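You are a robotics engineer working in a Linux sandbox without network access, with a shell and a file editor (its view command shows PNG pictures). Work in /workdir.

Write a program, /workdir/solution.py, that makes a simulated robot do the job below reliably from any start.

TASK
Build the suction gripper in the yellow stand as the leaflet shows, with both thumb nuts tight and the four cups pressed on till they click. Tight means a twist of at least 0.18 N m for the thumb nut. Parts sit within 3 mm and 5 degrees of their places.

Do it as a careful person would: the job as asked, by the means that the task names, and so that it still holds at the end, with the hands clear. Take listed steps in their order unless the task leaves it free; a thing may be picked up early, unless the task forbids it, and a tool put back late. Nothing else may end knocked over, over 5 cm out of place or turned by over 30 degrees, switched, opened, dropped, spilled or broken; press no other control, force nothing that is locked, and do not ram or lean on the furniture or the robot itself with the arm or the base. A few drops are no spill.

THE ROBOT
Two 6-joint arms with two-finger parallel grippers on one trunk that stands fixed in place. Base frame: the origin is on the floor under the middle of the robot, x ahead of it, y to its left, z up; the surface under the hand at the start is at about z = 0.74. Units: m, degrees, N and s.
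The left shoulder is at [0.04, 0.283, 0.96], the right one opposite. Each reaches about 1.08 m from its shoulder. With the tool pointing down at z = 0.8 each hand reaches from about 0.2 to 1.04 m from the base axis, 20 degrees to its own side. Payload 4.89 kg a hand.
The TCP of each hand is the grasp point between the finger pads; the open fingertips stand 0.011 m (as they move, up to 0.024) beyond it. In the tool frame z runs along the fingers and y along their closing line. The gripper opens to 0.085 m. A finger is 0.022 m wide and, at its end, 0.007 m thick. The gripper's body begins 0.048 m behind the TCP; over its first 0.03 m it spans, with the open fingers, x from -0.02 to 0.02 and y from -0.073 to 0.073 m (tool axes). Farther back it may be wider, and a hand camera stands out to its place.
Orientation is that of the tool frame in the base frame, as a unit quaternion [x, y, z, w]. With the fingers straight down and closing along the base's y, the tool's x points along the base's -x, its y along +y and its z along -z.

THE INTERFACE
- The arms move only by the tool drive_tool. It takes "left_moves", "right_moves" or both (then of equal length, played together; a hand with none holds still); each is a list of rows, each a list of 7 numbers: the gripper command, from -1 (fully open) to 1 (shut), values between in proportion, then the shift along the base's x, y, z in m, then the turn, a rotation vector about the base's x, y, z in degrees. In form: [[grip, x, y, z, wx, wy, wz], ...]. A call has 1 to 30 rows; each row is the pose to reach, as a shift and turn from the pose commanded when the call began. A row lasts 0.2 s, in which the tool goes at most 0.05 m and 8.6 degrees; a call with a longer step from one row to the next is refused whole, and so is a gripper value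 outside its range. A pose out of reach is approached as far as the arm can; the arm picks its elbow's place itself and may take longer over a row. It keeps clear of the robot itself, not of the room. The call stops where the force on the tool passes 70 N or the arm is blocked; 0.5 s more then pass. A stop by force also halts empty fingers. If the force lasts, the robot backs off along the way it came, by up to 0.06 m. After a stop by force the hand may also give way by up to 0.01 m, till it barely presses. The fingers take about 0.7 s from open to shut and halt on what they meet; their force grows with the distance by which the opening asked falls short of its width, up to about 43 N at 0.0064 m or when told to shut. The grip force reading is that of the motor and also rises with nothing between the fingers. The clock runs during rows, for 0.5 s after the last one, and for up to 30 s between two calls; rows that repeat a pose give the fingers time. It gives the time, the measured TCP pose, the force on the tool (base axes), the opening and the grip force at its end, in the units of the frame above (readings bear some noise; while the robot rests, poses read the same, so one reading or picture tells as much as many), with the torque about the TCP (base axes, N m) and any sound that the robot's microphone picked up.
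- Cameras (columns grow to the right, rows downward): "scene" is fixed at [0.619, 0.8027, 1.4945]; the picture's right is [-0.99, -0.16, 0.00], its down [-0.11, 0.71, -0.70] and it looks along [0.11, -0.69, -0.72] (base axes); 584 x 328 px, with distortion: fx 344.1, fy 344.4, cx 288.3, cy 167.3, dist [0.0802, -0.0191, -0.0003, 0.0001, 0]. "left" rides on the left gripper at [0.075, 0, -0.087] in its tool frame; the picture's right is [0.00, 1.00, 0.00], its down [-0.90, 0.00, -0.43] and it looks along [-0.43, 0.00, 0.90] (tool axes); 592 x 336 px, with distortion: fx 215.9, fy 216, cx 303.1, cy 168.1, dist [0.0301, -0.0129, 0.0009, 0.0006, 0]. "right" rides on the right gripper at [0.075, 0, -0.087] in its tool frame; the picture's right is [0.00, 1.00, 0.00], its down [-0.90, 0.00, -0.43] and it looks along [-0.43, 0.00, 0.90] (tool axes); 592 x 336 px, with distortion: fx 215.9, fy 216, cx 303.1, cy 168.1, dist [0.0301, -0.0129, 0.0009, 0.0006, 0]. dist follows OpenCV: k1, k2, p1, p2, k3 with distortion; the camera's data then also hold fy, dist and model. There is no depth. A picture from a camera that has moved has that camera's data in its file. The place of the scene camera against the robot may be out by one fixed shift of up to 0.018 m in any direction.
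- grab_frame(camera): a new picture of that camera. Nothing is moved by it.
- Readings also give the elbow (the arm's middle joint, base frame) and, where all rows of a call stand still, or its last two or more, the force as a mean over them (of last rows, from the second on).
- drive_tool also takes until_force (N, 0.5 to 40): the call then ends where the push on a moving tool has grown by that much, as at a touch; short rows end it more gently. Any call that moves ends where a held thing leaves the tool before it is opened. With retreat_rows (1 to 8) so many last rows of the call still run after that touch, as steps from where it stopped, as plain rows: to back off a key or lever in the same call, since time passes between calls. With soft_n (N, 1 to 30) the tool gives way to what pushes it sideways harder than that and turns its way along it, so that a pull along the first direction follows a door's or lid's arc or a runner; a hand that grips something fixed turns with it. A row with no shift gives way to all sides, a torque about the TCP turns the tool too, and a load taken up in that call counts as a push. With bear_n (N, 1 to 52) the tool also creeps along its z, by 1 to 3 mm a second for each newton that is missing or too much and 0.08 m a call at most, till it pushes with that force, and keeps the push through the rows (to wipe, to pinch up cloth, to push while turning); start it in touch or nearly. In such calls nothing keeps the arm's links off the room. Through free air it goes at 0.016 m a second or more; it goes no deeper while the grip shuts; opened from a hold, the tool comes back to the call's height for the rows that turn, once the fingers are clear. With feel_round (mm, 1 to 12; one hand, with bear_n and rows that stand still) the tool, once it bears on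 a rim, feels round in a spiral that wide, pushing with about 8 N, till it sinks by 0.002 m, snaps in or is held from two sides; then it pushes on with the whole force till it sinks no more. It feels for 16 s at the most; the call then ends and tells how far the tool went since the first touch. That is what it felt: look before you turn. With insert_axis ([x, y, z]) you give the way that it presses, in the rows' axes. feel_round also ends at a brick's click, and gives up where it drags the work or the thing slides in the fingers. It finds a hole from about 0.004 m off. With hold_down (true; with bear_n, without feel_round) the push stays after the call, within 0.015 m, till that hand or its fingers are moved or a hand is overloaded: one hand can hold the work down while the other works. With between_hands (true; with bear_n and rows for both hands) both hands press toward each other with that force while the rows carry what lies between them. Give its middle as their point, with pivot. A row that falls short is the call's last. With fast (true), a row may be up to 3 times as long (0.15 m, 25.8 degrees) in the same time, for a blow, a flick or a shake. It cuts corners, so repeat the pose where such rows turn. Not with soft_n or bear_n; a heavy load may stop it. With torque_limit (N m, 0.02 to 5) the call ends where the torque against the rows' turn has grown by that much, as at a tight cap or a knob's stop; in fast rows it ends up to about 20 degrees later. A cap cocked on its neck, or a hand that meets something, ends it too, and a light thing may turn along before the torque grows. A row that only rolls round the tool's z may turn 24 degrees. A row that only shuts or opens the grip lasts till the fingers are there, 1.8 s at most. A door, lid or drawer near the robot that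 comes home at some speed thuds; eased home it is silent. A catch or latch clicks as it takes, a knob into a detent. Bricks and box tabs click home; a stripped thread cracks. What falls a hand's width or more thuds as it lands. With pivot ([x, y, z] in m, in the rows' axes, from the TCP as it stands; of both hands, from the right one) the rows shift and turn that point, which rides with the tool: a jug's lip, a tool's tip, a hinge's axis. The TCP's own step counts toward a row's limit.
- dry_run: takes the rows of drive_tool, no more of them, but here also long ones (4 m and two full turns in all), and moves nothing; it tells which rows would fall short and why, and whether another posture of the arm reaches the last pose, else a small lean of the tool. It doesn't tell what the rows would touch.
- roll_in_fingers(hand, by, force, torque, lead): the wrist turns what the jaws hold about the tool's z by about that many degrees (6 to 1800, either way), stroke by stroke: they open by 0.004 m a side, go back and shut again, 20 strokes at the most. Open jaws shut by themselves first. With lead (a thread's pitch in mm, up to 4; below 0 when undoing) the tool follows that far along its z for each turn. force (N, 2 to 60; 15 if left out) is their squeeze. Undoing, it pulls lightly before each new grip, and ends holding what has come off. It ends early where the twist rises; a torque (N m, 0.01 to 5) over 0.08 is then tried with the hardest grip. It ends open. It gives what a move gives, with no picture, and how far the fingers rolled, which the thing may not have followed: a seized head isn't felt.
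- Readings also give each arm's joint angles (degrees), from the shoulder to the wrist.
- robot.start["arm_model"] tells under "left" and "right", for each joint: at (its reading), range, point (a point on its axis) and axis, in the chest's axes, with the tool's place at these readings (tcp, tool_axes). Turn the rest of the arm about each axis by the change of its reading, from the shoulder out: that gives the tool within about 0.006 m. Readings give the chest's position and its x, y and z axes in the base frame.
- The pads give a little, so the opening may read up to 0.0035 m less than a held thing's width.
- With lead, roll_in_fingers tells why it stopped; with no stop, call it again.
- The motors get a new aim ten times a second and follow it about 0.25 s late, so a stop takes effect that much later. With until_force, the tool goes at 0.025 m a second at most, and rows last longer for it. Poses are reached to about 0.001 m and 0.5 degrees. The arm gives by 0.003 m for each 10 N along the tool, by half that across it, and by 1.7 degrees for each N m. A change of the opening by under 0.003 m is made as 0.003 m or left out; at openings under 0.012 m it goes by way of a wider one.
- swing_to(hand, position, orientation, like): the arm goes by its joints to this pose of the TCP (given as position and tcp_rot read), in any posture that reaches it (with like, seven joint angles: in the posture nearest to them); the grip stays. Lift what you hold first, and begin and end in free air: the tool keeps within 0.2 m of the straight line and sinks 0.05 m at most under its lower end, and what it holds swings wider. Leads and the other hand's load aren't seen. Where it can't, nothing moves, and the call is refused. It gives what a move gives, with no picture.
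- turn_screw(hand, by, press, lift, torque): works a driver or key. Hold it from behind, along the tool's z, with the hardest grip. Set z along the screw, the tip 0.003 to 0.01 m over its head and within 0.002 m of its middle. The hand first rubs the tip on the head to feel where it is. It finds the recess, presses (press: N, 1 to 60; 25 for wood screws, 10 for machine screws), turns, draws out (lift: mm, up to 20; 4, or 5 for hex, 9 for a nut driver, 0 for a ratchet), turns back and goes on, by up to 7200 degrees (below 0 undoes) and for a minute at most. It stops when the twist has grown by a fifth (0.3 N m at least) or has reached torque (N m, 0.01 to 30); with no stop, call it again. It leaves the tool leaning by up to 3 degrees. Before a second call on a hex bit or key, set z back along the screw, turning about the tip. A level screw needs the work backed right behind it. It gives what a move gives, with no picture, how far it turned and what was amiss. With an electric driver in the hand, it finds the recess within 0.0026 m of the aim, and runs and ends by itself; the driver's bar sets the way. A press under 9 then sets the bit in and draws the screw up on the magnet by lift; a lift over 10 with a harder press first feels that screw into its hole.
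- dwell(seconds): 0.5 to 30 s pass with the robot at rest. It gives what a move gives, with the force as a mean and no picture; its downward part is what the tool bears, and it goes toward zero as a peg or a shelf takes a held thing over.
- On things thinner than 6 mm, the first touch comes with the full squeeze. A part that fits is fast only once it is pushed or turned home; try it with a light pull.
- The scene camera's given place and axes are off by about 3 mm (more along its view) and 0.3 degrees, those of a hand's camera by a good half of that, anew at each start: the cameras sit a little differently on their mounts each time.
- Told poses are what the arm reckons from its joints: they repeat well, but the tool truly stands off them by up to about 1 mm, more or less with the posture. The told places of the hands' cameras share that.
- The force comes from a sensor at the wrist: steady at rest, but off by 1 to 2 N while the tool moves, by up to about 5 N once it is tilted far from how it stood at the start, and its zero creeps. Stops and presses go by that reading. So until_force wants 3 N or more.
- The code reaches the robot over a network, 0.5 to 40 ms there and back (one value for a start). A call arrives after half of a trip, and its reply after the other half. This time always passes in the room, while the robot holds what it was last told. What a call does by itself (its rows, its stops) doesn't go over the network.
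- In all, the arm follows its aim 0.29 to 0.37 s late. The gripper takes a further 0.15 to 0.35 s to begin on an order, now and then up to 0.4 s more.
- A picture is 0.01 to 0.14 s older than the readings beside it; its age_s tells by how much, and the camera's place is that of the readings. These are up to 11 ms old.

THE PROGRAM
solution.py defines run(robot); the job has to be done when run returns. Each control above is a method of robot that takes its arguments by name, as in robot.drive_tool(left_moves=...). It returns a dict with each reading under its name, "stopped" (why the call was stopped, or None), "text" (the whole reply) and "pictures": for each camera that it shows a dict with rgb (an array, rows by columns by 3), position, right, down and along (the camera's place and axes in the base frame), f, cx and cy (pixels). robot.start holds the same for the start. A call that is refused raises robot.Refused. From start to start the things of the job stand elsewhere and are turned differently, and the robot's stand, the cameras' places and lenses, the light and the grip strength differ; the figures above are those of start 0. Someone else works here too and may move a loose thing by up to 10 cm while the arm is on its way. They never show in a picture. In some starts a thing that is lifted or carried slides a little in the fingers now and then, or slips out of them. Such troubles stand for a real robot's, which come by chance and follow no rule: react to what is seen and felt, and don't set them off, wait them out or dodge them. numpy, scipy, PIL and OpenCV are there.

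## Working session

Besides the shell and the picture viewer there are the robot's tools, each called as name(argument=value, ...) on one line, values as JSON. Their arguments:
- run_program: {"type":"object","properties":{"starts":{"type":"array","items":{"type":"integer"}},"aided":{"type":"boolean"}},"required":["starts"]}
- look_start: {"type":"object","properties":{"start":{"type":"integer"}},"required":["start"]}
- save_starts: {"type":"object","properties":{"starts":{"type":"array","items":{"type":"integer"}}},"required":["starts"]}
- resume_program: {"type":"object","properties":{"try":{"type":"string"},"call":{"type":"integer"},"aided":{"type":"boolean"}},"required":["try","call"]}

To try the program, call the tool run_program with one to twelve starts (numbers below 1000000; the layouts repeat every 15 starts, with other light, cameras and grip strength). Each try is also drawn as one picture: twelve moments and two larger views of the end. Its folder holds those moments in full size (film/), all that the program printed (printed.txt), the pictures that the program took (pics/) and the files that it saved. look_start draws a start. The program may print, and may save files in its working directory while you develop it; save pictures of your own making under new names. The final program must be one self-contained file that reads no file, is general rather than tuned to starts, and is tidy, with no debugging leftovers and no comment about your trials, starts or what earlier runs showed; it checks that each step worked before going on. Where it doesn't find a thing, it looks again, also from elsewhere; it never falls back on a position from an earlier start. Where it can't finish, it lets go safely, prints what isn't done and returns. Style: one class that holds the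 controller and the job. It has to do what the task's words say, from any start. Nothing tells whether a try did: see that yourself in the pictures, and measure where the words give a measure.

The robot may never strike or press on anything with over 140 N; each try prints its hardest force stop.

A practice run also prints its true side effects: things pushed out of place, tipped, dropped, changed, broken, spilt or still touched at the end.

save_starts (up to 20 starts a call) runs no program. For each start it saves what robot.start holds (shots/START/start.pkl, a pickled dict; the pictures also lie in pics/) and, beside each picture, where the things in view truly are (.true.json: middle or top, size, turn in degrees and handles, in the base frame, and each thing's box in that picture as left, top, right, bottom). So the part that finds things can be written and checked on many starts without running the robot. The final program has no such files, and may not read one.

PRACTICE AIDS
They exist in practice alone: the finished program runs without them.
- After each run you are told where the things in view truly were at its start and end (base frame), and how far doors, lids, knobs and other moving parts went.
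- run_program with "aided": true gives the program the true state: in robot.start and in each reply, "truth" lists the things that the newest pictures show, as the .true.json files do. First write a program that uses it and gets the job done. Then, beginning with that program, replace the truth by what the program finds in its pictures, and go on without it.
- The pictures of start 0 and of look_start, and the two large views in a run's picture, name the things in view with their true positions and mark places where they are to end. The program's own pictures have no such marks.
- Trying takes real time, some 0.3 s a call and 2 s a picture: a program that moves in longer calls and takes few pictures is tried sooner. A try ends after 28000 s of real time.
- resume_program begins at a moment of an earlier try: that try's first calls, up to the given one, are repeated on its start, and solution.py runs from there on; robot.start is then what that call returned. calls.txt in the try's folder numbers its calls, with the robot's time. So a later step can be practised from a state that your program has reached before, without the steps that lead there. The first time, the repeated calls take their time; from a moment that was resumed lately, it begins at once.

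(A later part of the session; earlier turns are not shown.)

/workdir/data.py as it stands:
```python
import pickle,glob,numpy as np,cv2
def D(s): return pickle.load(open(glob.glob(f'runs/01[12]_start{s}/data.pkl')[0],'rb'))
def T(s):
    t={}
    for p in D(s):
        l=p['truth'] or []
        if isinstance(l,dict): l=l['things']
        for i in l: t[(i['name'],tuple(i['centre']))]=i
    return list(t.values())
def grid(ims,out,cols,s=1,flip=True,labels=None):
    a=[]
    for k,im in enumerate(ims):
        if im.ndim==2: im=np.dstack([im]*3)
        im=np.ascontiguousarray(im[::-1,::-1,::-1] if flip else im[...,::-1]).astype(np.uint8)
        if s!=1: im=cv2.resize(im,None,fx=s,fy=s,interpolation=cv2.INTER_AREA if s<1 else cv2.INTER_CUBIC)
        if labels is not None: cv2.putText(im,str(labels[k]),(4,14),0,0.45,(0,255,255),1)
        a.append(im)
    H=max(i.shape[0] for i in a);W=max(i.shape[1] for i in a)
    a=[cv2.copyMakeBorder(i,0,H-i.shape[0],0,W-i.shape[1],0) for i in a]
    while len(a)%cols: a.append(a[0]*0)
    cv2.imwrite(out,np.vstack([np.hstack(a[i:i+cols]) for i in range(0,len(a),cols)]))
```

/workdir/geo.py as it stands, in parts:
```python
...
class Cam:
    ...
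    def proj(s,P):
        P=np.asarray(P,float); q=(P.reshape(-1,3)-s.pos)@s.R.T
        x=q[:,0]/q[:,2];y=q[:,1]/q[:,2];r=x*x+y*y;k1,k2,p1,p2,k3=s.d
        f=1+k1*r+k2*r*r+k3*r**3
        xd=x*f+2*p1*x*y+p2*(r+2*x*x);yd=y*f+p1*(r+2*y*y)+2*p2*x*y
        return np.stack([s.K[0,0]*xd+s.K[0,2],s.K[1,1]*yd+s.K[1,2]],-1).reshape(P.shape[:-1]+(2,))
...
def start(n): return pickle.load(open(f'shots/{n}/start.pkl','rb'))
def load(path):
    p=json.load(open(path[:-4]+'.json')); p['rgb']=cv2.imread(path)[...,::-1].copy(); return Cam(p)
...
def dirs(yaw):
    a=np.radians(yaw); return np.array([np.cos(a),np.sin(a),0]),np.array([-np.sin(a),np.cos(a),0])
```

View /workdir/pics/a.png

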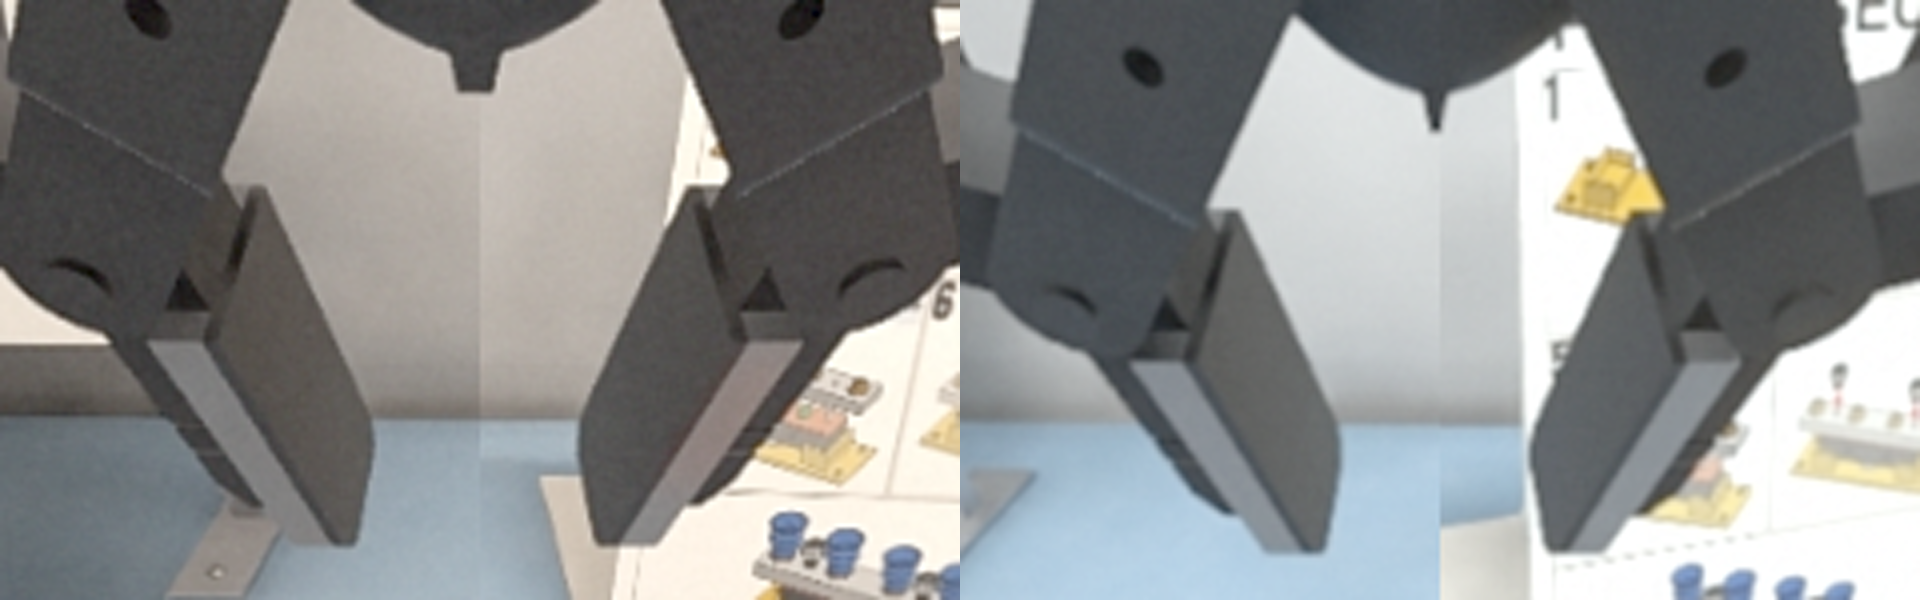

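```bash
cd /workdir; cat > col.py <<'EOF'
from data import *
from geo import Cam,dirs
import collections
def table(rgb):
    a=rgb[:230:3,::3].reshape(-1,3).astype(float)+1
    r=np.log(a[:,0]/a[:,1]); b=np.log(a[:,2]/a[:,1])
    k=(b-r>0.12)&(b-r<0.7)&(a[:,1]>60)&(a.max(1)<252)
    c=np.median(np.c_[r,b][k],0); k&=np.hypot(r-c[0],b-c[1])<0.06
    return np.median(a[k],0),k.mean()
S=collections.defaultdict(list)
for s in range(1,16):
    tt=T(s); tabs=[]
    for p in D(s):
        c=Cam(p); im=cv2.GaussianBlur(p['rgb'],(0,0),0.7); t,f=table(im); tabs.append(t)
        def add(name,P):
            uv=np.round(c.proj(np.array(P))).astype(int); k=(uv[:,0]>2)&(uv[:,0]<589)&(uv[:,1]>2)&(uv[:,1]<190)&((np.array(P)-c.pos)@c.R[2]>0.03)
            for u,v in uv[k]: S[name].append([*((im[v,u]+1.)/t),s])
        for o in tt:
            x,y,_=o['centre']; z=o['foot_top_z'][0]; u,v=dirs(o['yaw']); C=np.array([x,y,z]); Z=np.array([0,0,1.]); n=o['name']
            if n=='ejector cartridge': add('green',[C+Z*h for h in(.034,.037,.039)]); 
            if n=='silencer': add('cream',[C+Z*h for h in(.005,.015,.025,.035)])
            if n=='bronze strainer': add('bronze',[C+Z*h for h in(.014,.018)])
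            if n=='thumb nut': add('nut',[C+Z*.02+u*a for a in(-.006,0.006)])
            if n=='bellows cup': add('cup',[C+Z*h+u*a for h in(.016,.025,.038) for a in(-.012,.012)])
            if n=='ejector housing': add('housing',[C+Z*h+u*a for h in(.02,.04) for a in(-.052,-.018,.018,.052)])
            if n=='gasket': add('gasket',[C+Z*.004+u*a+v*b for b in(-.016,.016) for a in(-.052,0,.052)]); add('wood',[C+u*a+v*b for a in(-.054,.054) for b in(-.029,.029)])
            if n=='cup bar': add('bar',[C+Z*.018+u*a+v*b for b in(-.017,.017) for a in(-.068,0,.068)]); add('brass',[C+Z*.022+u*a+v*b for a in(-.102,-.034,.034,.102) for b in(-.009,.009)]); 
            if n=='bellows cup': add('table',[C+u*.03,C-u*.03])
    print(s,np.round(np.median(tabs[:4],0)),np.round(np.median(tabs[4:8],0)),'ratio spread',np.round(np.ptp(np.log(np.array(tabs[:4])/np.array(tabs[:4])[:,1:2]),axis=0),3),'g range',np.round([min(t[1] for t in tabs),max(t[1] for t in tabs)]))
for k,v in S.items():
    v=np.array(v); f=np.c_[np.log(v[:,0]/v[:,1]),np.log(v[:,2]/v[:,1]),np.log(v[:,1])]
    print(k.ljust(8),len(v),*[np.round(np.percentile(f[:,i],[3,15,50,85,97]),2) for i in range(3)])
pickle.dump(dict(S),open('cols.pkl','wb'))
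EOF
python3 col.py
```

```text
1 [116. 137. 156.] [116. 136. 157.] ratio spread [0.009 0.    0.003] g range [124. 152.]
2 [104. 124. 140.] [112. 134. 151.] ratio spread [0.011 0.    0.012] g range [104. 144.]
3 [122. 136. 146.] [113. 134. 148.] ratio spread [0.021 0.    0.005] g range [125. 153.]
4 [100. 122. 139.] [ 90. 107. 116.] ratio spread [0.01  0.    0.009] g range [104. 140.]
5 [128. 142. 151.] [101. 113. 120.] ratio spread [0.013 0.    0.015] g range [105. 146.]
6 [154. 180. 200.] [142. 162. 176.] ratio spread [0.013 0.    0.011] g range [150. 187.]
7 [144. 180. 207.] [154. 179. 198.] ratio spread [0.012 0.    0.004] g range [145. 214.]
8 [130. 148. 164.] [108. 129. 145.] ratio spread [0.014 0.    0.012] g range [125. 156.]
9 [134. 155. 163.] [122. 140. 148.] ratio spread [0.013 0.    0.008] g range [131. 162.]
10 [122. 162. 190.] [112. 138. 156.] ratio spread [0.01  0.    0.004] g range [130. 170.]
11 [128. 150. 166.] [124. 139. 147.] ratio spread [0.012 0.    0.011] g range [119. 162.]
12 [116. 140. 160.] [124. 142. 154.] ratio spread [0.019 0.    0.011] g range [131. 156.]
13 [112. 128. 134.] [101. 114. 118.] ratio spread [0.008 0.    0.01 ] g range [104. 129.]
14 [120. 140. 153.] [120. 132. 140.] ratio spread [0.015 0.    0.01 ] g range [117. 148.]
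15 [113. 133. 147.] [118. 140. 156.] ratio spread [0.016 0.    0.01 ] g range [120. 153.]
green    502 [-0.79 -0.74 -0.6  -0.    0.44] [-0.83 -0.78 -0.7  -0.46  0.  ] [-0.41  0.02  0.15  0.23  0.29]
gasket   438 [-0.01  0.56  0.89  0.94  0.96] [-0.64 -0.6  -0.54 -0.46  0.01] [-0.68 -0.48 -0.38 -0.28  0.08]
wood     311 [-0.    0.23  0.45  0.5   0.58] [-0.55 -0.5  -0.43 -0.17  0.  ] [-0.56 -0.28 -0.16 -0.02  0.09]
bar      566 [0.   0.13 0.17 0.2  0.22] [-0.16 -0.14 -0.12 -0.08  0.  ] [-0.2   0.18  0.42  0.58  0.64]
brass    735 [0.   0.2  0.39 0.48 0.58] [-1.91 -1.33 -0.93 -0.42 -0.  ] [-0.77 -0.48 -0.01  0.33  0.51]
nut      301 [-0.1   0.01  0.15  0.19  0.25] [-0.15 -0.08 -0.06  0.    0.13] [-2.6  -1.66 -1.11 -0.17  0.17]
cup      2024 [-0.58 -0.4  -0.3  -0.15  0.21] [-0.19  0.31  0.42  0.48  0.58] [-1.55 -1.   -0.62 -0.27  0.12]
housing  569 [0.   0.14 0.17 0.19 0.27] [-0.14 -0.1  -0.07 -0.04  0.02] [-3.8  -1.53 -1.31 -1.09  0.03]
bronze   648 [0.01 0.49 0.58 0.62 0.67] [-1.03 -0.84 -0.77 -0.52 -0.  ] [-0.83 -0.69 -0.51 -0.37  0.06]
table    729 [-0.41 -0.17 -0.    0.02  0.23] [-0.18 -0.01  0.01  0.28  0.49] [-1.13 -0.39 -0.14 -0.02  0.09]
cream    334 [0.14 0.21 0.24 0.27 0.3 ] [-0.44 -0.4  -0.37 -0.34 -0.18] [-0.34 -0.17  0.06  0.43  0.5 ]
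```

```bash
mkdir -p /workdir/src; cd /workdir; cat > src/p1_geometry.py <<'EOF'
"""Builds the four-cup suction gripper in the yellow stand, in the leaflet's order.

The hand cameras find the parts by colour and fit a model of each to its outline.  Every part is
then brought to its place by one loop: look, grasp, carry, look again, feel it in, check.  A part
that was moved, has slid in the fingers or has fallen is found again, stood up and taken anew.
Lengths are in metres, angles in degrees, poses are 4 x 4 matrices in the base frame.
"""
from types import SimpleNamespace as Record

import cv2
import numpy as np
from scipy.spatial.transform import Rotation

MM = 0.001
TABLE = 0.74
UP = np.array([0.0, 0.0, 1.0])
SIDE = {"left": 1, "right": -1}
OPEN = 85 * MM


# ---------------------------------------------------------------- poses

def pose(position=(0, 0, 0), turn=(0, 0, 0)):
    """A pose from a position and a rotation vector."""
    result = np.eye(4)
    result[:3, :3] = cv2.Rodrigues(np.radians(np.array(turn, float)))[0]
    result[:3, 3] = position
    return result


def apply(frame, points):
    return np.asarray(points, float) @ frame[:3, :3].T + frame[:3, 3]


def inverse(frame):
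    return np.linalg.inv(frame)


def shifted(frame, shift):
    return pose(shift) @ frame


def turn_between(start, end):
    """The rotation vector, in base axes, that takes one pose's axes to the other's."""
    return Rotation.from_matrix(end[:3, :3] @ start[:3, :3].T).as_rotvec(degrees=True)


def heading(frame):
    return np.degrees(np.arctan2(frame[1, 0], frame[0, 0]))


def lean(frame):
    return np.degrees(np.arccos(np.clip(frame[2, 2], -1, 1)))


def apart(first, second):
    """The level distance between two poses."""
    return np.linalg.norm(first[:2, 3] - second[:2, 3])


def wrapped(angle):
    return (angle + 180) % 360 - 180


def tool_pose(position, yaw=0.0, tilt=0.0):
    """Fingers down, leaning by tilt towards yaw, with the camera on the side they lean away from."""
    return pose(position, (0, 0, yaw)) @ pose(turn=(0, 180 - tilt, 0))


# ---------------------------------------------------------------- shapes (given in mm)

def box(x, y, z):
    return MM * np.array([(a, b, c) for a in x for b in y for c in z], float)


def ring(radius, z, x=0.0, count=20):
    angles = np.linspace(0, 2 * np.pi, count, endpoint=False)
    radius = radius * (1 + np.pi ** 2 / count ** 2 / 3)
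    return MM * np.c_[x + radius * np.cos(angles), radius * np.sin(angles), np.full(count, z)]


def lathe(*profile, x=0.0):
    """The convex solid through these (height, radius) rings."""
    return np.vstack([ring(radius, z, x) for z, radius in profile])


def tip_reach(width):
    """How far the fingertips stand beyond the TCP at this opening."""
    return -0.03285 + np.sqrt(0.05715 ** 2 - (width / 2 - 0.0055) ** 2)


def finger_solids(width):
    """The gripper in the tool frame as convex solids: both fingers with their links, and the palm."""
    y, z = width / MM / 2, tip_reach(width) / MM
    finger = [box((-11, 11), (y, y + 7.5), (z - 38, z)),
              np.vstack([box((-8, 8), (y + 7, y + 10), [z - 2]), box((-8, 8), (y + 7, y + 16), (z - 42, z - 16))]),
              box((-14, 14), (y + 3, y + 31), (z - 57, z - 39)),
              np.vstack([box((-20, 20), (y + 2, y + 14), (z - 51, z - 39)), box((-20, 20), (6, 19), (-83, -71))]),
              np.vstack([box((-14, 14), (y + 19, y + 31), (z - 57, z - 45)), box((-14, 14), (y / 4 + 44, y / 4 + 60), (-93, -70))])]
    return finger + [solid * (1, -1, 1) for solid in finger] + [box((-22, 22), (-38, 38), (-95, -68))]
EOF
cat > t1.py <<'EOF'
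exec(open('src/p1_geometry.py').read())
from data import *
from geo import load,Cam
import json,re
ims=[]
fs=sorted(glob.glob('runs/007_start0/pics/*left.png'))
print([f[-12:-9] for f in fs])
print(open('runs/007_start0/printed.txt').read()[:1500])
EOF
python3 t1.py
```

```text
['000', '005', '015', '030', '033', '038', '043', '053', '063', '067', '072', '076', '087', '097', '100', '105', '109', '115', '130', '133', '138', '177', '187', '200', '204', '208', '212', '222', '233', '236', '241', '245', '255', '268', '271', '275', '277']
grip t 15.2 p [0.906, 0.3174, 0.7794] F [0.0, 0.1, 0.4] T [-0.03, 0.01, -0.01] w 0.046 gf 42.4
lifted t 19.2 p [0.8965, 0.3178, 0.88] F [0.3, 0.0, -4.3] T [-0.01, 0.03, -0.01] w 0.046 gf 42.5
over t 28.3 p [0.8499, 0.1101, 0.8115] F [1.0, -0.4, -3.6] T [0.03, 0.13, 0.01] w 0.046 gf 42.9
   stopped: stopped in row 14 (left hand): the force on the tool changed by as much as was asked; the 
down (expected z 0.7916) t 31.7 p [0.8498, 0.1096, 0.7914] F [-0.7, 0.6, -0.6] T [-0.25, 0.01, -0.04] w 0.046 gf 42.7
still t 33.0 p [0.8498, 0.1096, 0.7914] F [0.0, -0.1, -2.6] T [0.04, 0.03, 0.03] w 0.046 gf 42.3
grip t 50.6 p [0.7207, -0.0787, 0.7915] F [-0.3, 0.3, -0.2] T [-0.06, -0.06, 0.0] w 0.0161 gf 37.8
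lifted t 54.6 p [0.7113, -0.0792, 0.8795] F [0.5, 0.0, -0.4] T [0.0, 0.07, -0.02] w 0.0161 gf 37.5
over t 61.2 p [0.8496, 0.0769, 0.8489] F [0.0, 0.3, 0.4] T [-0.05, -0.01, 0.0] w 0.0161 gf 37.1
   stopped: stopped in row 8 (left hand): the force on the tool changed by as much as was asked; the c
down (expected z 0.8192) t 63.2 p [0.8493, 0.0768, 0.8409] F [-0.1, 0.4, -0.2] T [-0.08, -0.02, 0.0] w 0.0161 gf 38.0
still t 64.5 p [0.8492, 0.0766, 0.8412] F [0.0, 0.0, -0.6] T [0.0, -0.01, 0.0] w 0.0161 gf 38.3
grip t 82.2 p [0.9556, 0.0373, 0.7884] F [-0.3, 0.9, 0.5] T [-0.11, -0.03, -0.03] w 0.0161 gf 42.5
lifted t 86.2 p [0.9452, 0.037, 0.8811] F [0.3, 0.5, -0.4] T [-0.07, 0.01, -0.01] w 0.0161 gf 42.6
over t 92.1 p [0.6914, 0.2832, 0.801] F [0.1, 0.7, 0.1] T [-0.09, 0.02, -0.02] w 0.01
```

```bash
cd /workdir; cat runs/007_start0/pics/030_left.json | head -c 900; cat > t1.py <<'EOF'
exec(open('src/p1_geometry.py').read())
from data import *
from geo import load,Cam
ims=[]
for f,w in [('005',0.066),('030',0.046),('076',0.0161),('255',None),('004/003',0.085),('236',0.046)]:
    c=load('runs/004_start0/pics/003_left.png' if '/' in f else f'runs/007_start0/pics/{f}_left.png')
    if w is None: w=0.046
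    c.pos=np.array([0.075,0,-0.087]); c.R=np.array([[0,1,0],[-0.903,0,-0.43],[-0.43,0,0.903]])
    im=cv2.resize((255*(c.rgb/255.)**0.6).astype(np.uint8),None,fx=1.5,fy=1.5,interpolation=cv2.INTER_CUBIC)
    for s in finger_solids(w):
        q=(s-c.pos)@c.R.T; q[:,2]=np.maximum(q[:,2],0.005); uv=(q[:,:2]/q[:,2:]*215.9*1.012+[303.1,168.1])*1.5
        cv2.polylines(im,[cv2.convexHull(uv.astype(np.int32))],True,(255,0,0),1)
    ims.append(im[170:])
grid(ims,'pics/a.png',2)
EOF
python3 t1.py
```

```text
{"position": [0.8495, 0.1843, 0.8986], "right": [1.0, -0.0043, -0.0031], "down": [-0.0025, -0.9024, 0.431], "along": [-0.0046, -0.431, -0.9024], "f": 215.9, "cx": 303.1, "cy": 168.1, "fy": 216.0, "dist": [0.0301, -0.0129, 0.0009, 0.0006, 0], "model": "radial", "age_s": 0.089}
```

View /workdir/pics/a.png

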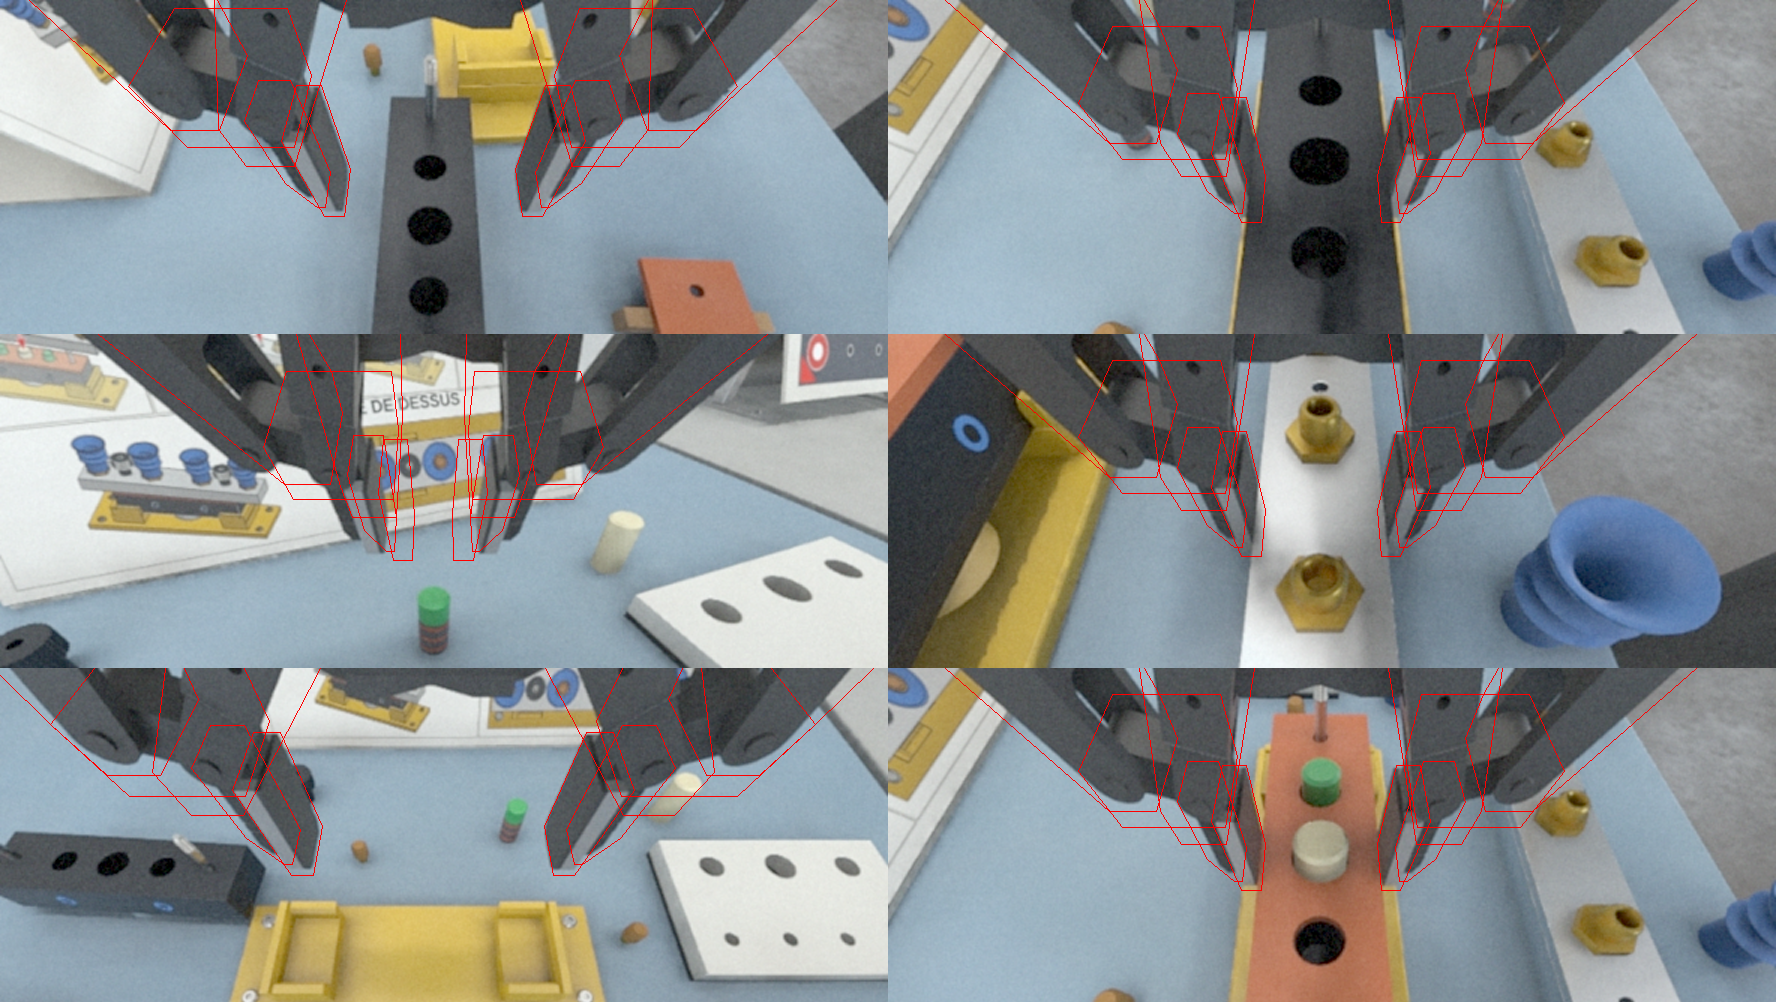

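```bash
cd /workdir; python3 - <<'EOF'
s=open('src/p1_geometry.py').read()
s=s.replace("[box((-22, 22), (-38, 38), (-95, -68))]","[box((-20, 20), (-24, 24), (-85, -52))]")
s+='''

def circle_marks(radius, z, x=0.0, count=28):
    """A circle's points on an upward face, each with the direction across the edge."""
    angles = np.linspace(0, 2 * np.pi, count, endpoint=False)
    across = np.c_[np.cos(angles), np.sin(angles), np.zeros(count)]
    return np.c_[MM * (radius * across + (x, 0, z)), across]


def shape(name, colours, solids, marks=(), **more):
    solids = list(solids)
    corners = np.vstack(solids)
    marks = np.vstack(marks) if marks else np.zeros((0, 6))
    return Record(name=name, colours=colours, solids=solids, marks=marks, height=corners[:, 2].max(),
                  size=np.abs(corners[:, :2]).max(axis=0), **more)


STUDS, NIPPLES = (-68, 68), (-102, -34, 34, 102)
STAND = shape("stand", ("yellow",), [box((-125, 125), (-42, 42), (0, 8))]
              + [box(ends, (-29, 29), (8, 34)) for ends in ((-91, -55), (55, 91))])
BLOCK = shape("parts block", ("white",), [box((-87, 87), (-57, 57), (4, 18))])
HOUSING = shape("housing", ("dark",), [box((-85, 85), (-23, 23), (10, 40))]
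                + [lathe((40, 3), (74, 3), x=x) for x in STUDS],
                [circle_marks(10.3, 40), circle_marks(8.3, 40, -34), circle_marks(8.3, 40, 34)])
GASKET = shape("gasket", ("red",), [box((-85, 85), (-23, 23), (0, 4))])
BAR = shape("cup bar", ("white", "yellow"), [box((-122, 122), (-23, 23), [18])]
            + [lathe((22, 7.5), (33, 7.5), x=x) for x in NIPPLES],
            [circle_marks(3.7, 18, x, 14) for x in STUDS])
SILENCER = shape("silencer", ("cream",), [lathe((0, 10), (39, 10))])
CARTRIDGE = shape("cartridge", ("dull", "green"), [lathe((0, 8), (24, 8)), lathe((24, 8), (39, 8))])
NUT = shape("thumb nut", ("dark",), [lathe((0, 7.8), (13, 7.8)), lathe((13, 13), (27, 13))])
STRAINER = shape("strainer", ("yellow", "bronze"), [lathe((0, 3.8), (8, 3.8)), lathe((8, 6.5), (19, 6.5), (21, 5))])
CUP = shape("cup", ("blue",), [lathe((0, 13), (12, 13)), lathe((12, 13), (16, 17.5), (21, 13)),
                               lathe((21, 13), (25.5, 17.5), (31, 13)), lathe((31, 13), (39.5, 20))])
'''
open('src/p1_geometry.py','w').write(s)
EOF
cat > src/p2_vision.py <<'EOF'


# ---------------------------------------------------------------- pictures

# Bounds on log(red / green), log(blue / green) and log(green), each taken against the table's colour.
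COLOURS = {
    "table": ((-0.08, 0.08), (-0.07, 0.07), (-1.0, 0.5)),
    "blue": ((-9, -0.07), (0.19, 9), (-9, 0.5)),
    "green": ((-9, -0.25), (-9, -0.3), (-1.5, 9)),
    "red": ((0.7, 9), (-0.85, -0.3), (-1.5, 9)),
    "yellow": ((0.12, 0.62), (-9, -0.75), (-1.6, 9)),
    "bronze": ((0.42, 0.75), (-1.1, -0.5), (-1.4, 0.1)),
    "cream": ((0.12, 0.36), (-0.58, -0.25), (-0.7, 9)),
    "white": ((0.08, 0.3), (-0.24, -0.04), (-0.55, 9)),
    "dark": ((-0.1, 0.5), (-0.35, 0.15), (-9, -0.85)),
    "dull": ((0.1, 0.95), (-0.5, 0.05), (-9, -0.45)),
}


def make_view(picture, tool, width, mount_error):
    """A picture freed of its distortion, with the camera's corrected place and the fingers masked."""
    matrix = np.array([[picture["f"], 0, picture["cx"]], [0, picture.get("fy", picture["f"]), picture["cy"]], [0, 0, 1]])
    size = picture["rgb"].shape[1::-1]
    maps = cv2.initUndistortRectifyMap(matrix, np.array(picture.get("dist", [0] * 5), float), None, matrix, size, cv2.CV_32FC1)
    rgb = cv2.remap(np.float32(picture["rgb"]), *maps, cv2.INTER_CUBIC, borderMode=cv2.BORDER_REPLICATE)
    u, _, vt = np.linalg.svd(np.array([picture["right"], picture["down"], picture["along"]], float))
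    view = Record(rgb=np.maximum(cv2.GaussianBlur(rgb, (0, 0), 0.6), 0) + 2, axes=u @ vt, matrix=matrix, tool=tool,
                  place=np.array(picture["position"]) + tool[:3, :3] @ mount_error, maps={}, logs=None)
    view.frame = (maps[0] > 2) & (maps[0] < size[0] - 3) & (maps[1] > 2) & (maps[1] < size[1] - 3)
    view.open = view.frame & ~silhouette(view, finger_solids(width), tool, 2)
    return view


def project(view, points):
    local = (np.asarray(points) - view.place) @ view.axes.T
    return (local / np.maximum(local[..., 2:], 0.005)) @ view.matrix[:2].T


def sample(image, pixels):
    """The image's values at these pixels; zero outside it."""
    flat = np.float32(np.clip(pixels, -9, 9999)).reshape(-1, 2)
    padded = np.resize(flat, (-(-len(flat) // 1024), 1024, 2)) if len(flat) else np.zeros((1, 1024, 2), np.float32)
    values = cv2.remap(np.asarray(image, np.float32), padded, None, cv2.INTER_LINEAR)
    return values.reshape((-1,) + image.shape[2:])[:len(flat)].reshape(pixels.shape[:-1] + image.shape[2:])


def silhouette(view, solids, frame, margin=0):
    mask = np.zeros(view.rgb.shape[:2], np.uint8)
    for solid in solids:
        pixels = np.clip(project(view, apply(frame, solid)), -3e4, 3e4)
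        cv2.fillConvexPoly(mask, cv2.convexHull(np.int32(np.round(pixels * 8))), 1, shift=3)
    return grown(mask, margin)


def grown(mask, margin):
    kernel = cv2.getStructuringElement(cv2.MORPH_ELLIPSE, (2 * abs(margin) + 1,) * 2)
    return (cv2.dilate if margin > 0 else cv2.erode)(np.uint8(mask), kernel) > 0


def table_colour(views):
    """The commonest colour that these views show on the table's plane in front of the robot."""
    spots = np.array([(x, y, TABLE) for x in np.arange(0.64, 1.02, 0.006) for y in np.arange(-0.2, 0.5, 0.006)])
    seen = np.vstack([sample(v.rgb, project(v, spots))[sample(v.open, project(v, spots)) > 0.9] for v in views])
    tints = np.log(seen[:, ::2] / seen[:, 1:2])
    tint = np.median(tints, axis=0)
    return np.median(seen[np.linalg.norm(tints - tint, axis=1) < 0.08], axis=0)


def balance(view, table):
    """Puts the view's colours in terms of the table's, whatever the light and the exposure."""
    rgb = view.rgb / np.float32(table)
    tints = np.log(rgb[..., ::2] / rgb[..., 1:2])
    bare = (np.abs(tints).max(axis=2) < 0.05) & view.open
    view.rgb = rgb / (np.percentile(rgb[bare, 1], 60) if bare.sum() > 2000 else 1.0)
    view.logs = np.dstack([tints, np.log(view.rgb[..., 1])])


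def colour_map(view, *names):
    """How surely each pixel has one of these colours, from 0 to 1."""
    if names not in view.maps:
        bounds = [np.float32(COLOURS[name]) for name in names]
        softness = np.float32([0.06, 0.06, 0.2])
        depth = [(np.minimum(view.logs - b[:, 0], b[:, 1] - view.logs) / softness).min(axis=2) for b in bounds]
        view.maps[names] = np.clip(0.5 + np.max(depth, axis=0), 0, 1)
    return view.maps[names]


# ---------------------------------------------------------------- fitting a shape to its outline

def outline(view, kind, frame):
    """Points of the shape that make its outline in the view, with the way out and the length each stands for."""
    hulls, found = [], []
    for solid in kind.solids:
        corners = apply(frame, solid)
        pixels = project(view, corners)
        order = cv2.convexHull(np.float32(pixels), returnPoints=False).ravel()
        start, end = order, np.roll(order, -1)
        edge = pixels[end] - pixels[start]
        length = np.maximum(np.linalg.norm(edge, axis=1), 1e-6)
        normal = edge[:, ::-1] * (1, -1) / length[:, None]
        hulls.append((normal, (normal * pixels[start]).sum(axis=1)))
        counts = np.clip(np.ceil(length / 2.5), 1, 60).astype(int)
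        index = np.repeat(np.arange(len(order)), counts)
        part = (np.arange(len(index)) - (np.cumsum(counts) - counts)[index] + 0.5) / counts[index]
        points = corners[start[index]] + part[:, None] * (corners[end] - corners[start])[index]
        found.append(np.c_[points, normal[index], np.minimum(length / counts, 4)[index]])
    found = np.vstack(found)
    pixels = project(view, found[:, :3])
    outer = np.all([(pixels @ normal.T - offset).max(axis=1) > -0.15 for normal, offset in hulls], axis=0)
    return found[outer]


def marked_edges(view, kind, frame):
    """The rims of the shape's holes, in the form of outline()."""
    points, across = apply(frame, kind.marks[:, :3]), kind.marks[:, 3:] @ frame[:3, :3].T
    along = project(view, points + MM * np.cross(frame[:3, 2], across)) - project(view, points)
    normal = along[:, ::-1] * (1, -1) / np.maximum(np.linalg.norm(along, axis=1, keepdims=True), 1e-9)
    return np.c_[points, normal, np.full(len(points), 2.0)]


def edge_offsets(view, kind, edges, reach, by_colour):
    """How far out along its normal each edge point finds the picture's edge, and how clearly."""
    steps = np.arange(-reach - 2, reach + 2.1, 0.5)
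    lines = project(view, edges[:, :3])[:, None] + steps[:, None] * edges[:, None, 3:5]
    if by_colour:
        inside = sample(colour_map(view, *kind.colours), lines)
        strength = (inside[:, :-8] + inside[:, 2:-6] - inside[:, 6:-2] - inside[:, 8:]) / 2
    else:
        rgb = sample(view.rgb, lines)
        strength = np.linalg.norm(rgb[:, 5:-3] - rgb[:, 3:-5], axis=2) * 4
    free = sample(view.open, lines) > 0.9
    strength = strength * (free[:, :-8] & free[:, 8:])
    best = np.argmax(strength * (1 - 0.3 * np.abs(steps[4:-4]) / reach), axis=1)
    middle = np.clip(best, 1, strength.shape[1] - 2)
    before, peak, after = (strength[np.arange(len(best)), middle + k] for k in (-1, 0, 1))
    offset = steps[4:-4][middle] + 0.25 * np.clip((before - after) / np.minimum(before - 2 * peak + after, -1e-6), -2, 2)
    return offset, np.clip((peak - 0.1) / 0.4, 0, 1) * (best == middle) * (np.minimum(before, after) > 0)


def freedom(shift=(0, 0, 0), turn=(0, 0, 0), axes=np.eye(3)):
    """The ways in which a fit may move a pose: their expected sizes in mm and degrees along these axes."""
    ways = np.zeros((6, 6))
    ways[:3, :3], ways[3:, 3:] = axes * np.multiply(shift, MM), axes * np.radians(turn)
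    return ways[:, np.any(ways, axis=0)]


def fit(views, kind, start, ways, reaches=(8, 5, 3)):
    """Moves the pose until the shape's outline lies on the pictures' edges: first by colour, then by contrast."""
    centre = apply(start, (0, 0, kind.height / 2))
    amounts, frame = np.zeros(ways.shape[1] + 1), start
    for reach, by_colour in [(r, True) for r in reaches] + [(2.5, False), (2, False), (1.5, False)]:
        rows, offsets, weights = [], [], []
        for view in views:
            edges = outline(view, kind, frame)
            swelling = np.ones(len(edges))
            if not by_colour:
                edges = np.vstack([edges, marked_edges(view, kind, frame)])
                swelling = np.pad(swelling, (0, len(edges) - len(swelling)))
            offset, clarity = edge_offsets(view, kind, edges, reach, by_colour)
            local = (edges[:, :3] - view.place) @ view.axes.T
            depth = np.maximum(local[:, 2:], 0.02)
            pull = np.c_[edges[:, 3:5], -(edges[:, 3:5] * local[:, :2]).sum(axis=1, keepdims=True) / depth]
            pull = pull @ view.axes * view.matrix[0, 0] / depth
            arms = edges[:, :3] - apply(frame, (0, 0, kind.height / 2))
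            rows.append(np.c_[np.c_[pull, np.cross(arms, pull)] @ ways, swelling * (1.0 if by_colour else 0.25)])
            offsets.append(offset)
            weights.append(clarity * edges[:, 5])
        rows, offsets, weights = np.vstack(rows), np.concatenate(offsets), np.concatenate(weights)
        amounts[-1] = 0
        step, noise = np.zeros_like(amounts), (3.0 if by_colour else 1.0)
        for spread in np.geomspace(reach, reach / 4, 4):
            trust = weights / (1 + ((offsets - rows @ step) / spread) ** 2) ** 2 / noise ** 2
            step = np.linalg.solve(rows.T @ (rows * trust[:, None]) + np.eye(len(step)), rows.T @ (trust * offsets) - amounts)
        amounts += step
        twist = ways @ amounts[:-1]
        frame = pose(centre + twist[:3], np.degrees(twist[3:])) @ shifted(start, -centre)
    return frame
EOF
cat > lib.py <<'EOF'
import glob
for f in sorted(glob.glob('/workdir/src/p[1-4]*.py')): exec(compile(open(f).read(),f,'exec'))
from data import *
from geo import Cam
def tool_of(p):
    M=np.eye(4); M[:3,:3]=Rotation.from_quat(p['q']).as_matrix(); M[:3,3]=p['p']; return M
KIND={'ejector housing':HOUSING,'gasket':GASKET,'cup bar':BAR,'silencer':SILENCER,'ejector cartridge':CARTRIDGE,'thumb nut':NUT,'bronze strainer':STRAINER,'bellows cup':CUP}
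def true_pose(o): return pose((o['centre'][0],o['centre'][1],o['foot_top_z'][0]),(0,0,o['yaw']))
def draw(view,items,centre=None,half=40,s=5):
    im=np.clip(255*(view.rgb*np.float32([0.43,0.51,0.57]))**0.75,0,255).astype(np.uint8)
    if centre is None: x0=y0=0; crop=im
    else:
        c=project(view,centre); x0,y0=int(c[0])-half,int(c[1])-half
        crop=cv2.warpAffine(im,np.float32([[1,0,-x0],[0,1,-y0]]),(2*half,2*half))
    crop=cv2.resize(crop,None,fx=s,fy=s,interpolation=cv2.INTER_CUBIC)
    for k,f,*col in items:
        e=np.vstack([outline(view,k,f),marked_edges(view,k,f)])
        for u in (project(view,e[:,:3])-[x0,y0]+0.5)*s-0.5: cv2.circle(crop,(int(np.clip(u[0],-99,9999)*16),int(np.clip(u[1],-99,9999)*16)),14 if s>1.5 else 6,col[0] if col else (255,0,255),-1,cv2.LINE_AA,4)
    return crop
EOF
cat > t2.py <<'EOF'
from lib import *
# fingers as a target
def pads(w,tipx=0,far=0):
    y,z=w/MM/2,tip_reach(w)/MM
    return [box((-11,11),(s*y,s*(y+7.3)),(z-37.5,z)) for s in(1,-1)]
ims=[]
for s in range(1,16):
    d=D(s)
    for h,ids in(('left',range(4)),('right',range(4,8))):
        V=[make_view(d[i],tool_of(d[i]),d[i]['w'],np.zeros(3)) for i in ids]; t=table_colour(V); out=[]
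        for v,i in zip(V,ids):
            balance(v,t); w=0.0852
            k=shape('pads',('dark',),pads(w)); y,z=w/2,tip_reach(w)
            keep=[box((-16,16),(sg*(y/MM-6),sg*(y/MM+0)),(-22,z/MM+5)) for sg in(1,-1)]+[box((6,16),(sg*(y/MM),sg*(y/MM+6)),(z/MM-1,z/MM+5)) for sg in(1,-1)]
            v.open=silhouette(v,keep,v.tool,3)
            f=fit([v],k,v.tool,freedom((3,3,3)),(6,4))
            out.append((inverse(v.tool)@f)[:3,3]*1000)
            if s in(1,7,10) and i in(0,5): ims+= [draw(v,[(k,f)],apply(v.tool,(0,sg*0.044,0)),36,4) for sg in(1,-1)]
        print(s,h,np.round(t),np.round(np.median(out,0),2),np.round(np.std(out,0),2))
grid(ims,'pics/a.png',6)
EOF
python3 t2.py
```

```text
1 left [122. 142. 160.] [ 1.85 -1.3   0.24] [0.64 0.34 0.53]
1 right [119. 139. 160.] [ 0.33 -1.    3.27] [0.31 0.09 0.3 ]
2 left [105. 125. 141.] [-1.37  1.17  1.34] [0.25 0.07 0.11]
2 right [109. 130. 146.] [ 1.92  0.64 -3.05] [0.14 0.1  0.22]
3 left [133. 148. 158.] [ 2.19 -1.15 -0.3 ] [0.16 0.18 0.21]
3 right [116. 138. 153.] [ 1.54 -1.07 -1.6 ] [0.17 0.07 0.41]
4 left [102. 123. 141.] [ 1.87 -0.53 -2.26] [0.08 0.23 0.33]
4 right [ 89. 105. 114.] [-0.72  0.45  4.53] [0.24 0.09 0.18]
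5 left [130. 144. 152.] [ 1.8   0.98 -1.09] [0.49 0.19 0.56]
5 right [104. 116. 124.] [ 2.22 -0.8  -1.94] [0.1  0.06 0.27]
6 left [156. 183. 203.] [-0.65  0.19  0.71] [0.06 0.23 0.19]
6 right [143. 163. 177.] [-2.   -0.76 -0.74] [0.1  0.17 0.41]
7 left [140. 172. 197.] [0.63 0.47 2.89] [0.2  0.26 0.12]
7 right [157. 181. 198.] [ 1.83  2.25 -0.37] [0.27 0.15 0.17]
8 left [134. 153. 167.] [ 0.18 -0.24  3.19] [0.15 0.23 0.21]
8 right [112. 133. 149.] [-2.58  1.94  3.09] [0.19 0.14 0.17]
9 left [141. 160. 168.] [-2.2  -1.62  2.63] [0.05 0.16 0.37]
9 right [125. 144. 152.] [-1.03 -1.25  1.21] [0.26 0.08 0.64]
10 left [126. 167. 195.] [ 1.05 -2.6   1.07] [0.11 0.07 0.25]
10 right [115. 141. 159.] [-0.62 -0.55 -2.72] [0.07 0.08 0.28]
11 left [126. 148. 163.] [-0.12 -1.16 -1.  ] [0.18 0.1  0.07]
11 right [127. 141. 150.] [ 1.48 -0.89 -0.52] [0.05 0.17 0.71]
12 left [121. 145. 164.] [-3.11  2.55  2.43] [0.26 0.15 0.32]
12 right [128. 146. 159.] [-1.85 -0.44  3.41] [0.19 0.27 0.13]
13 left [111. 127. 132.] [1.   0.39 0.71] [0.13 0.15 0.18]
13 right [ 97. 110. 114.] [ 2.13 -1.45  0.89] [0.12 0.25 0.14]
14 left [121. 140. 153.] [3.03 0.92 0.3 ] [0.87 0.26 0.35]
14 right [119. 131. 139.] [0.49 0.82 0.03] [0.21 0.05 0.19]
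15 left [118. 138. 152.] [-1.89 -0.28  1.32] [0.36 0.12 0.86]
15 right [122. 143. 159.] [-1.11 -2.62  0.61] [0.34 0.19 0.31]
```

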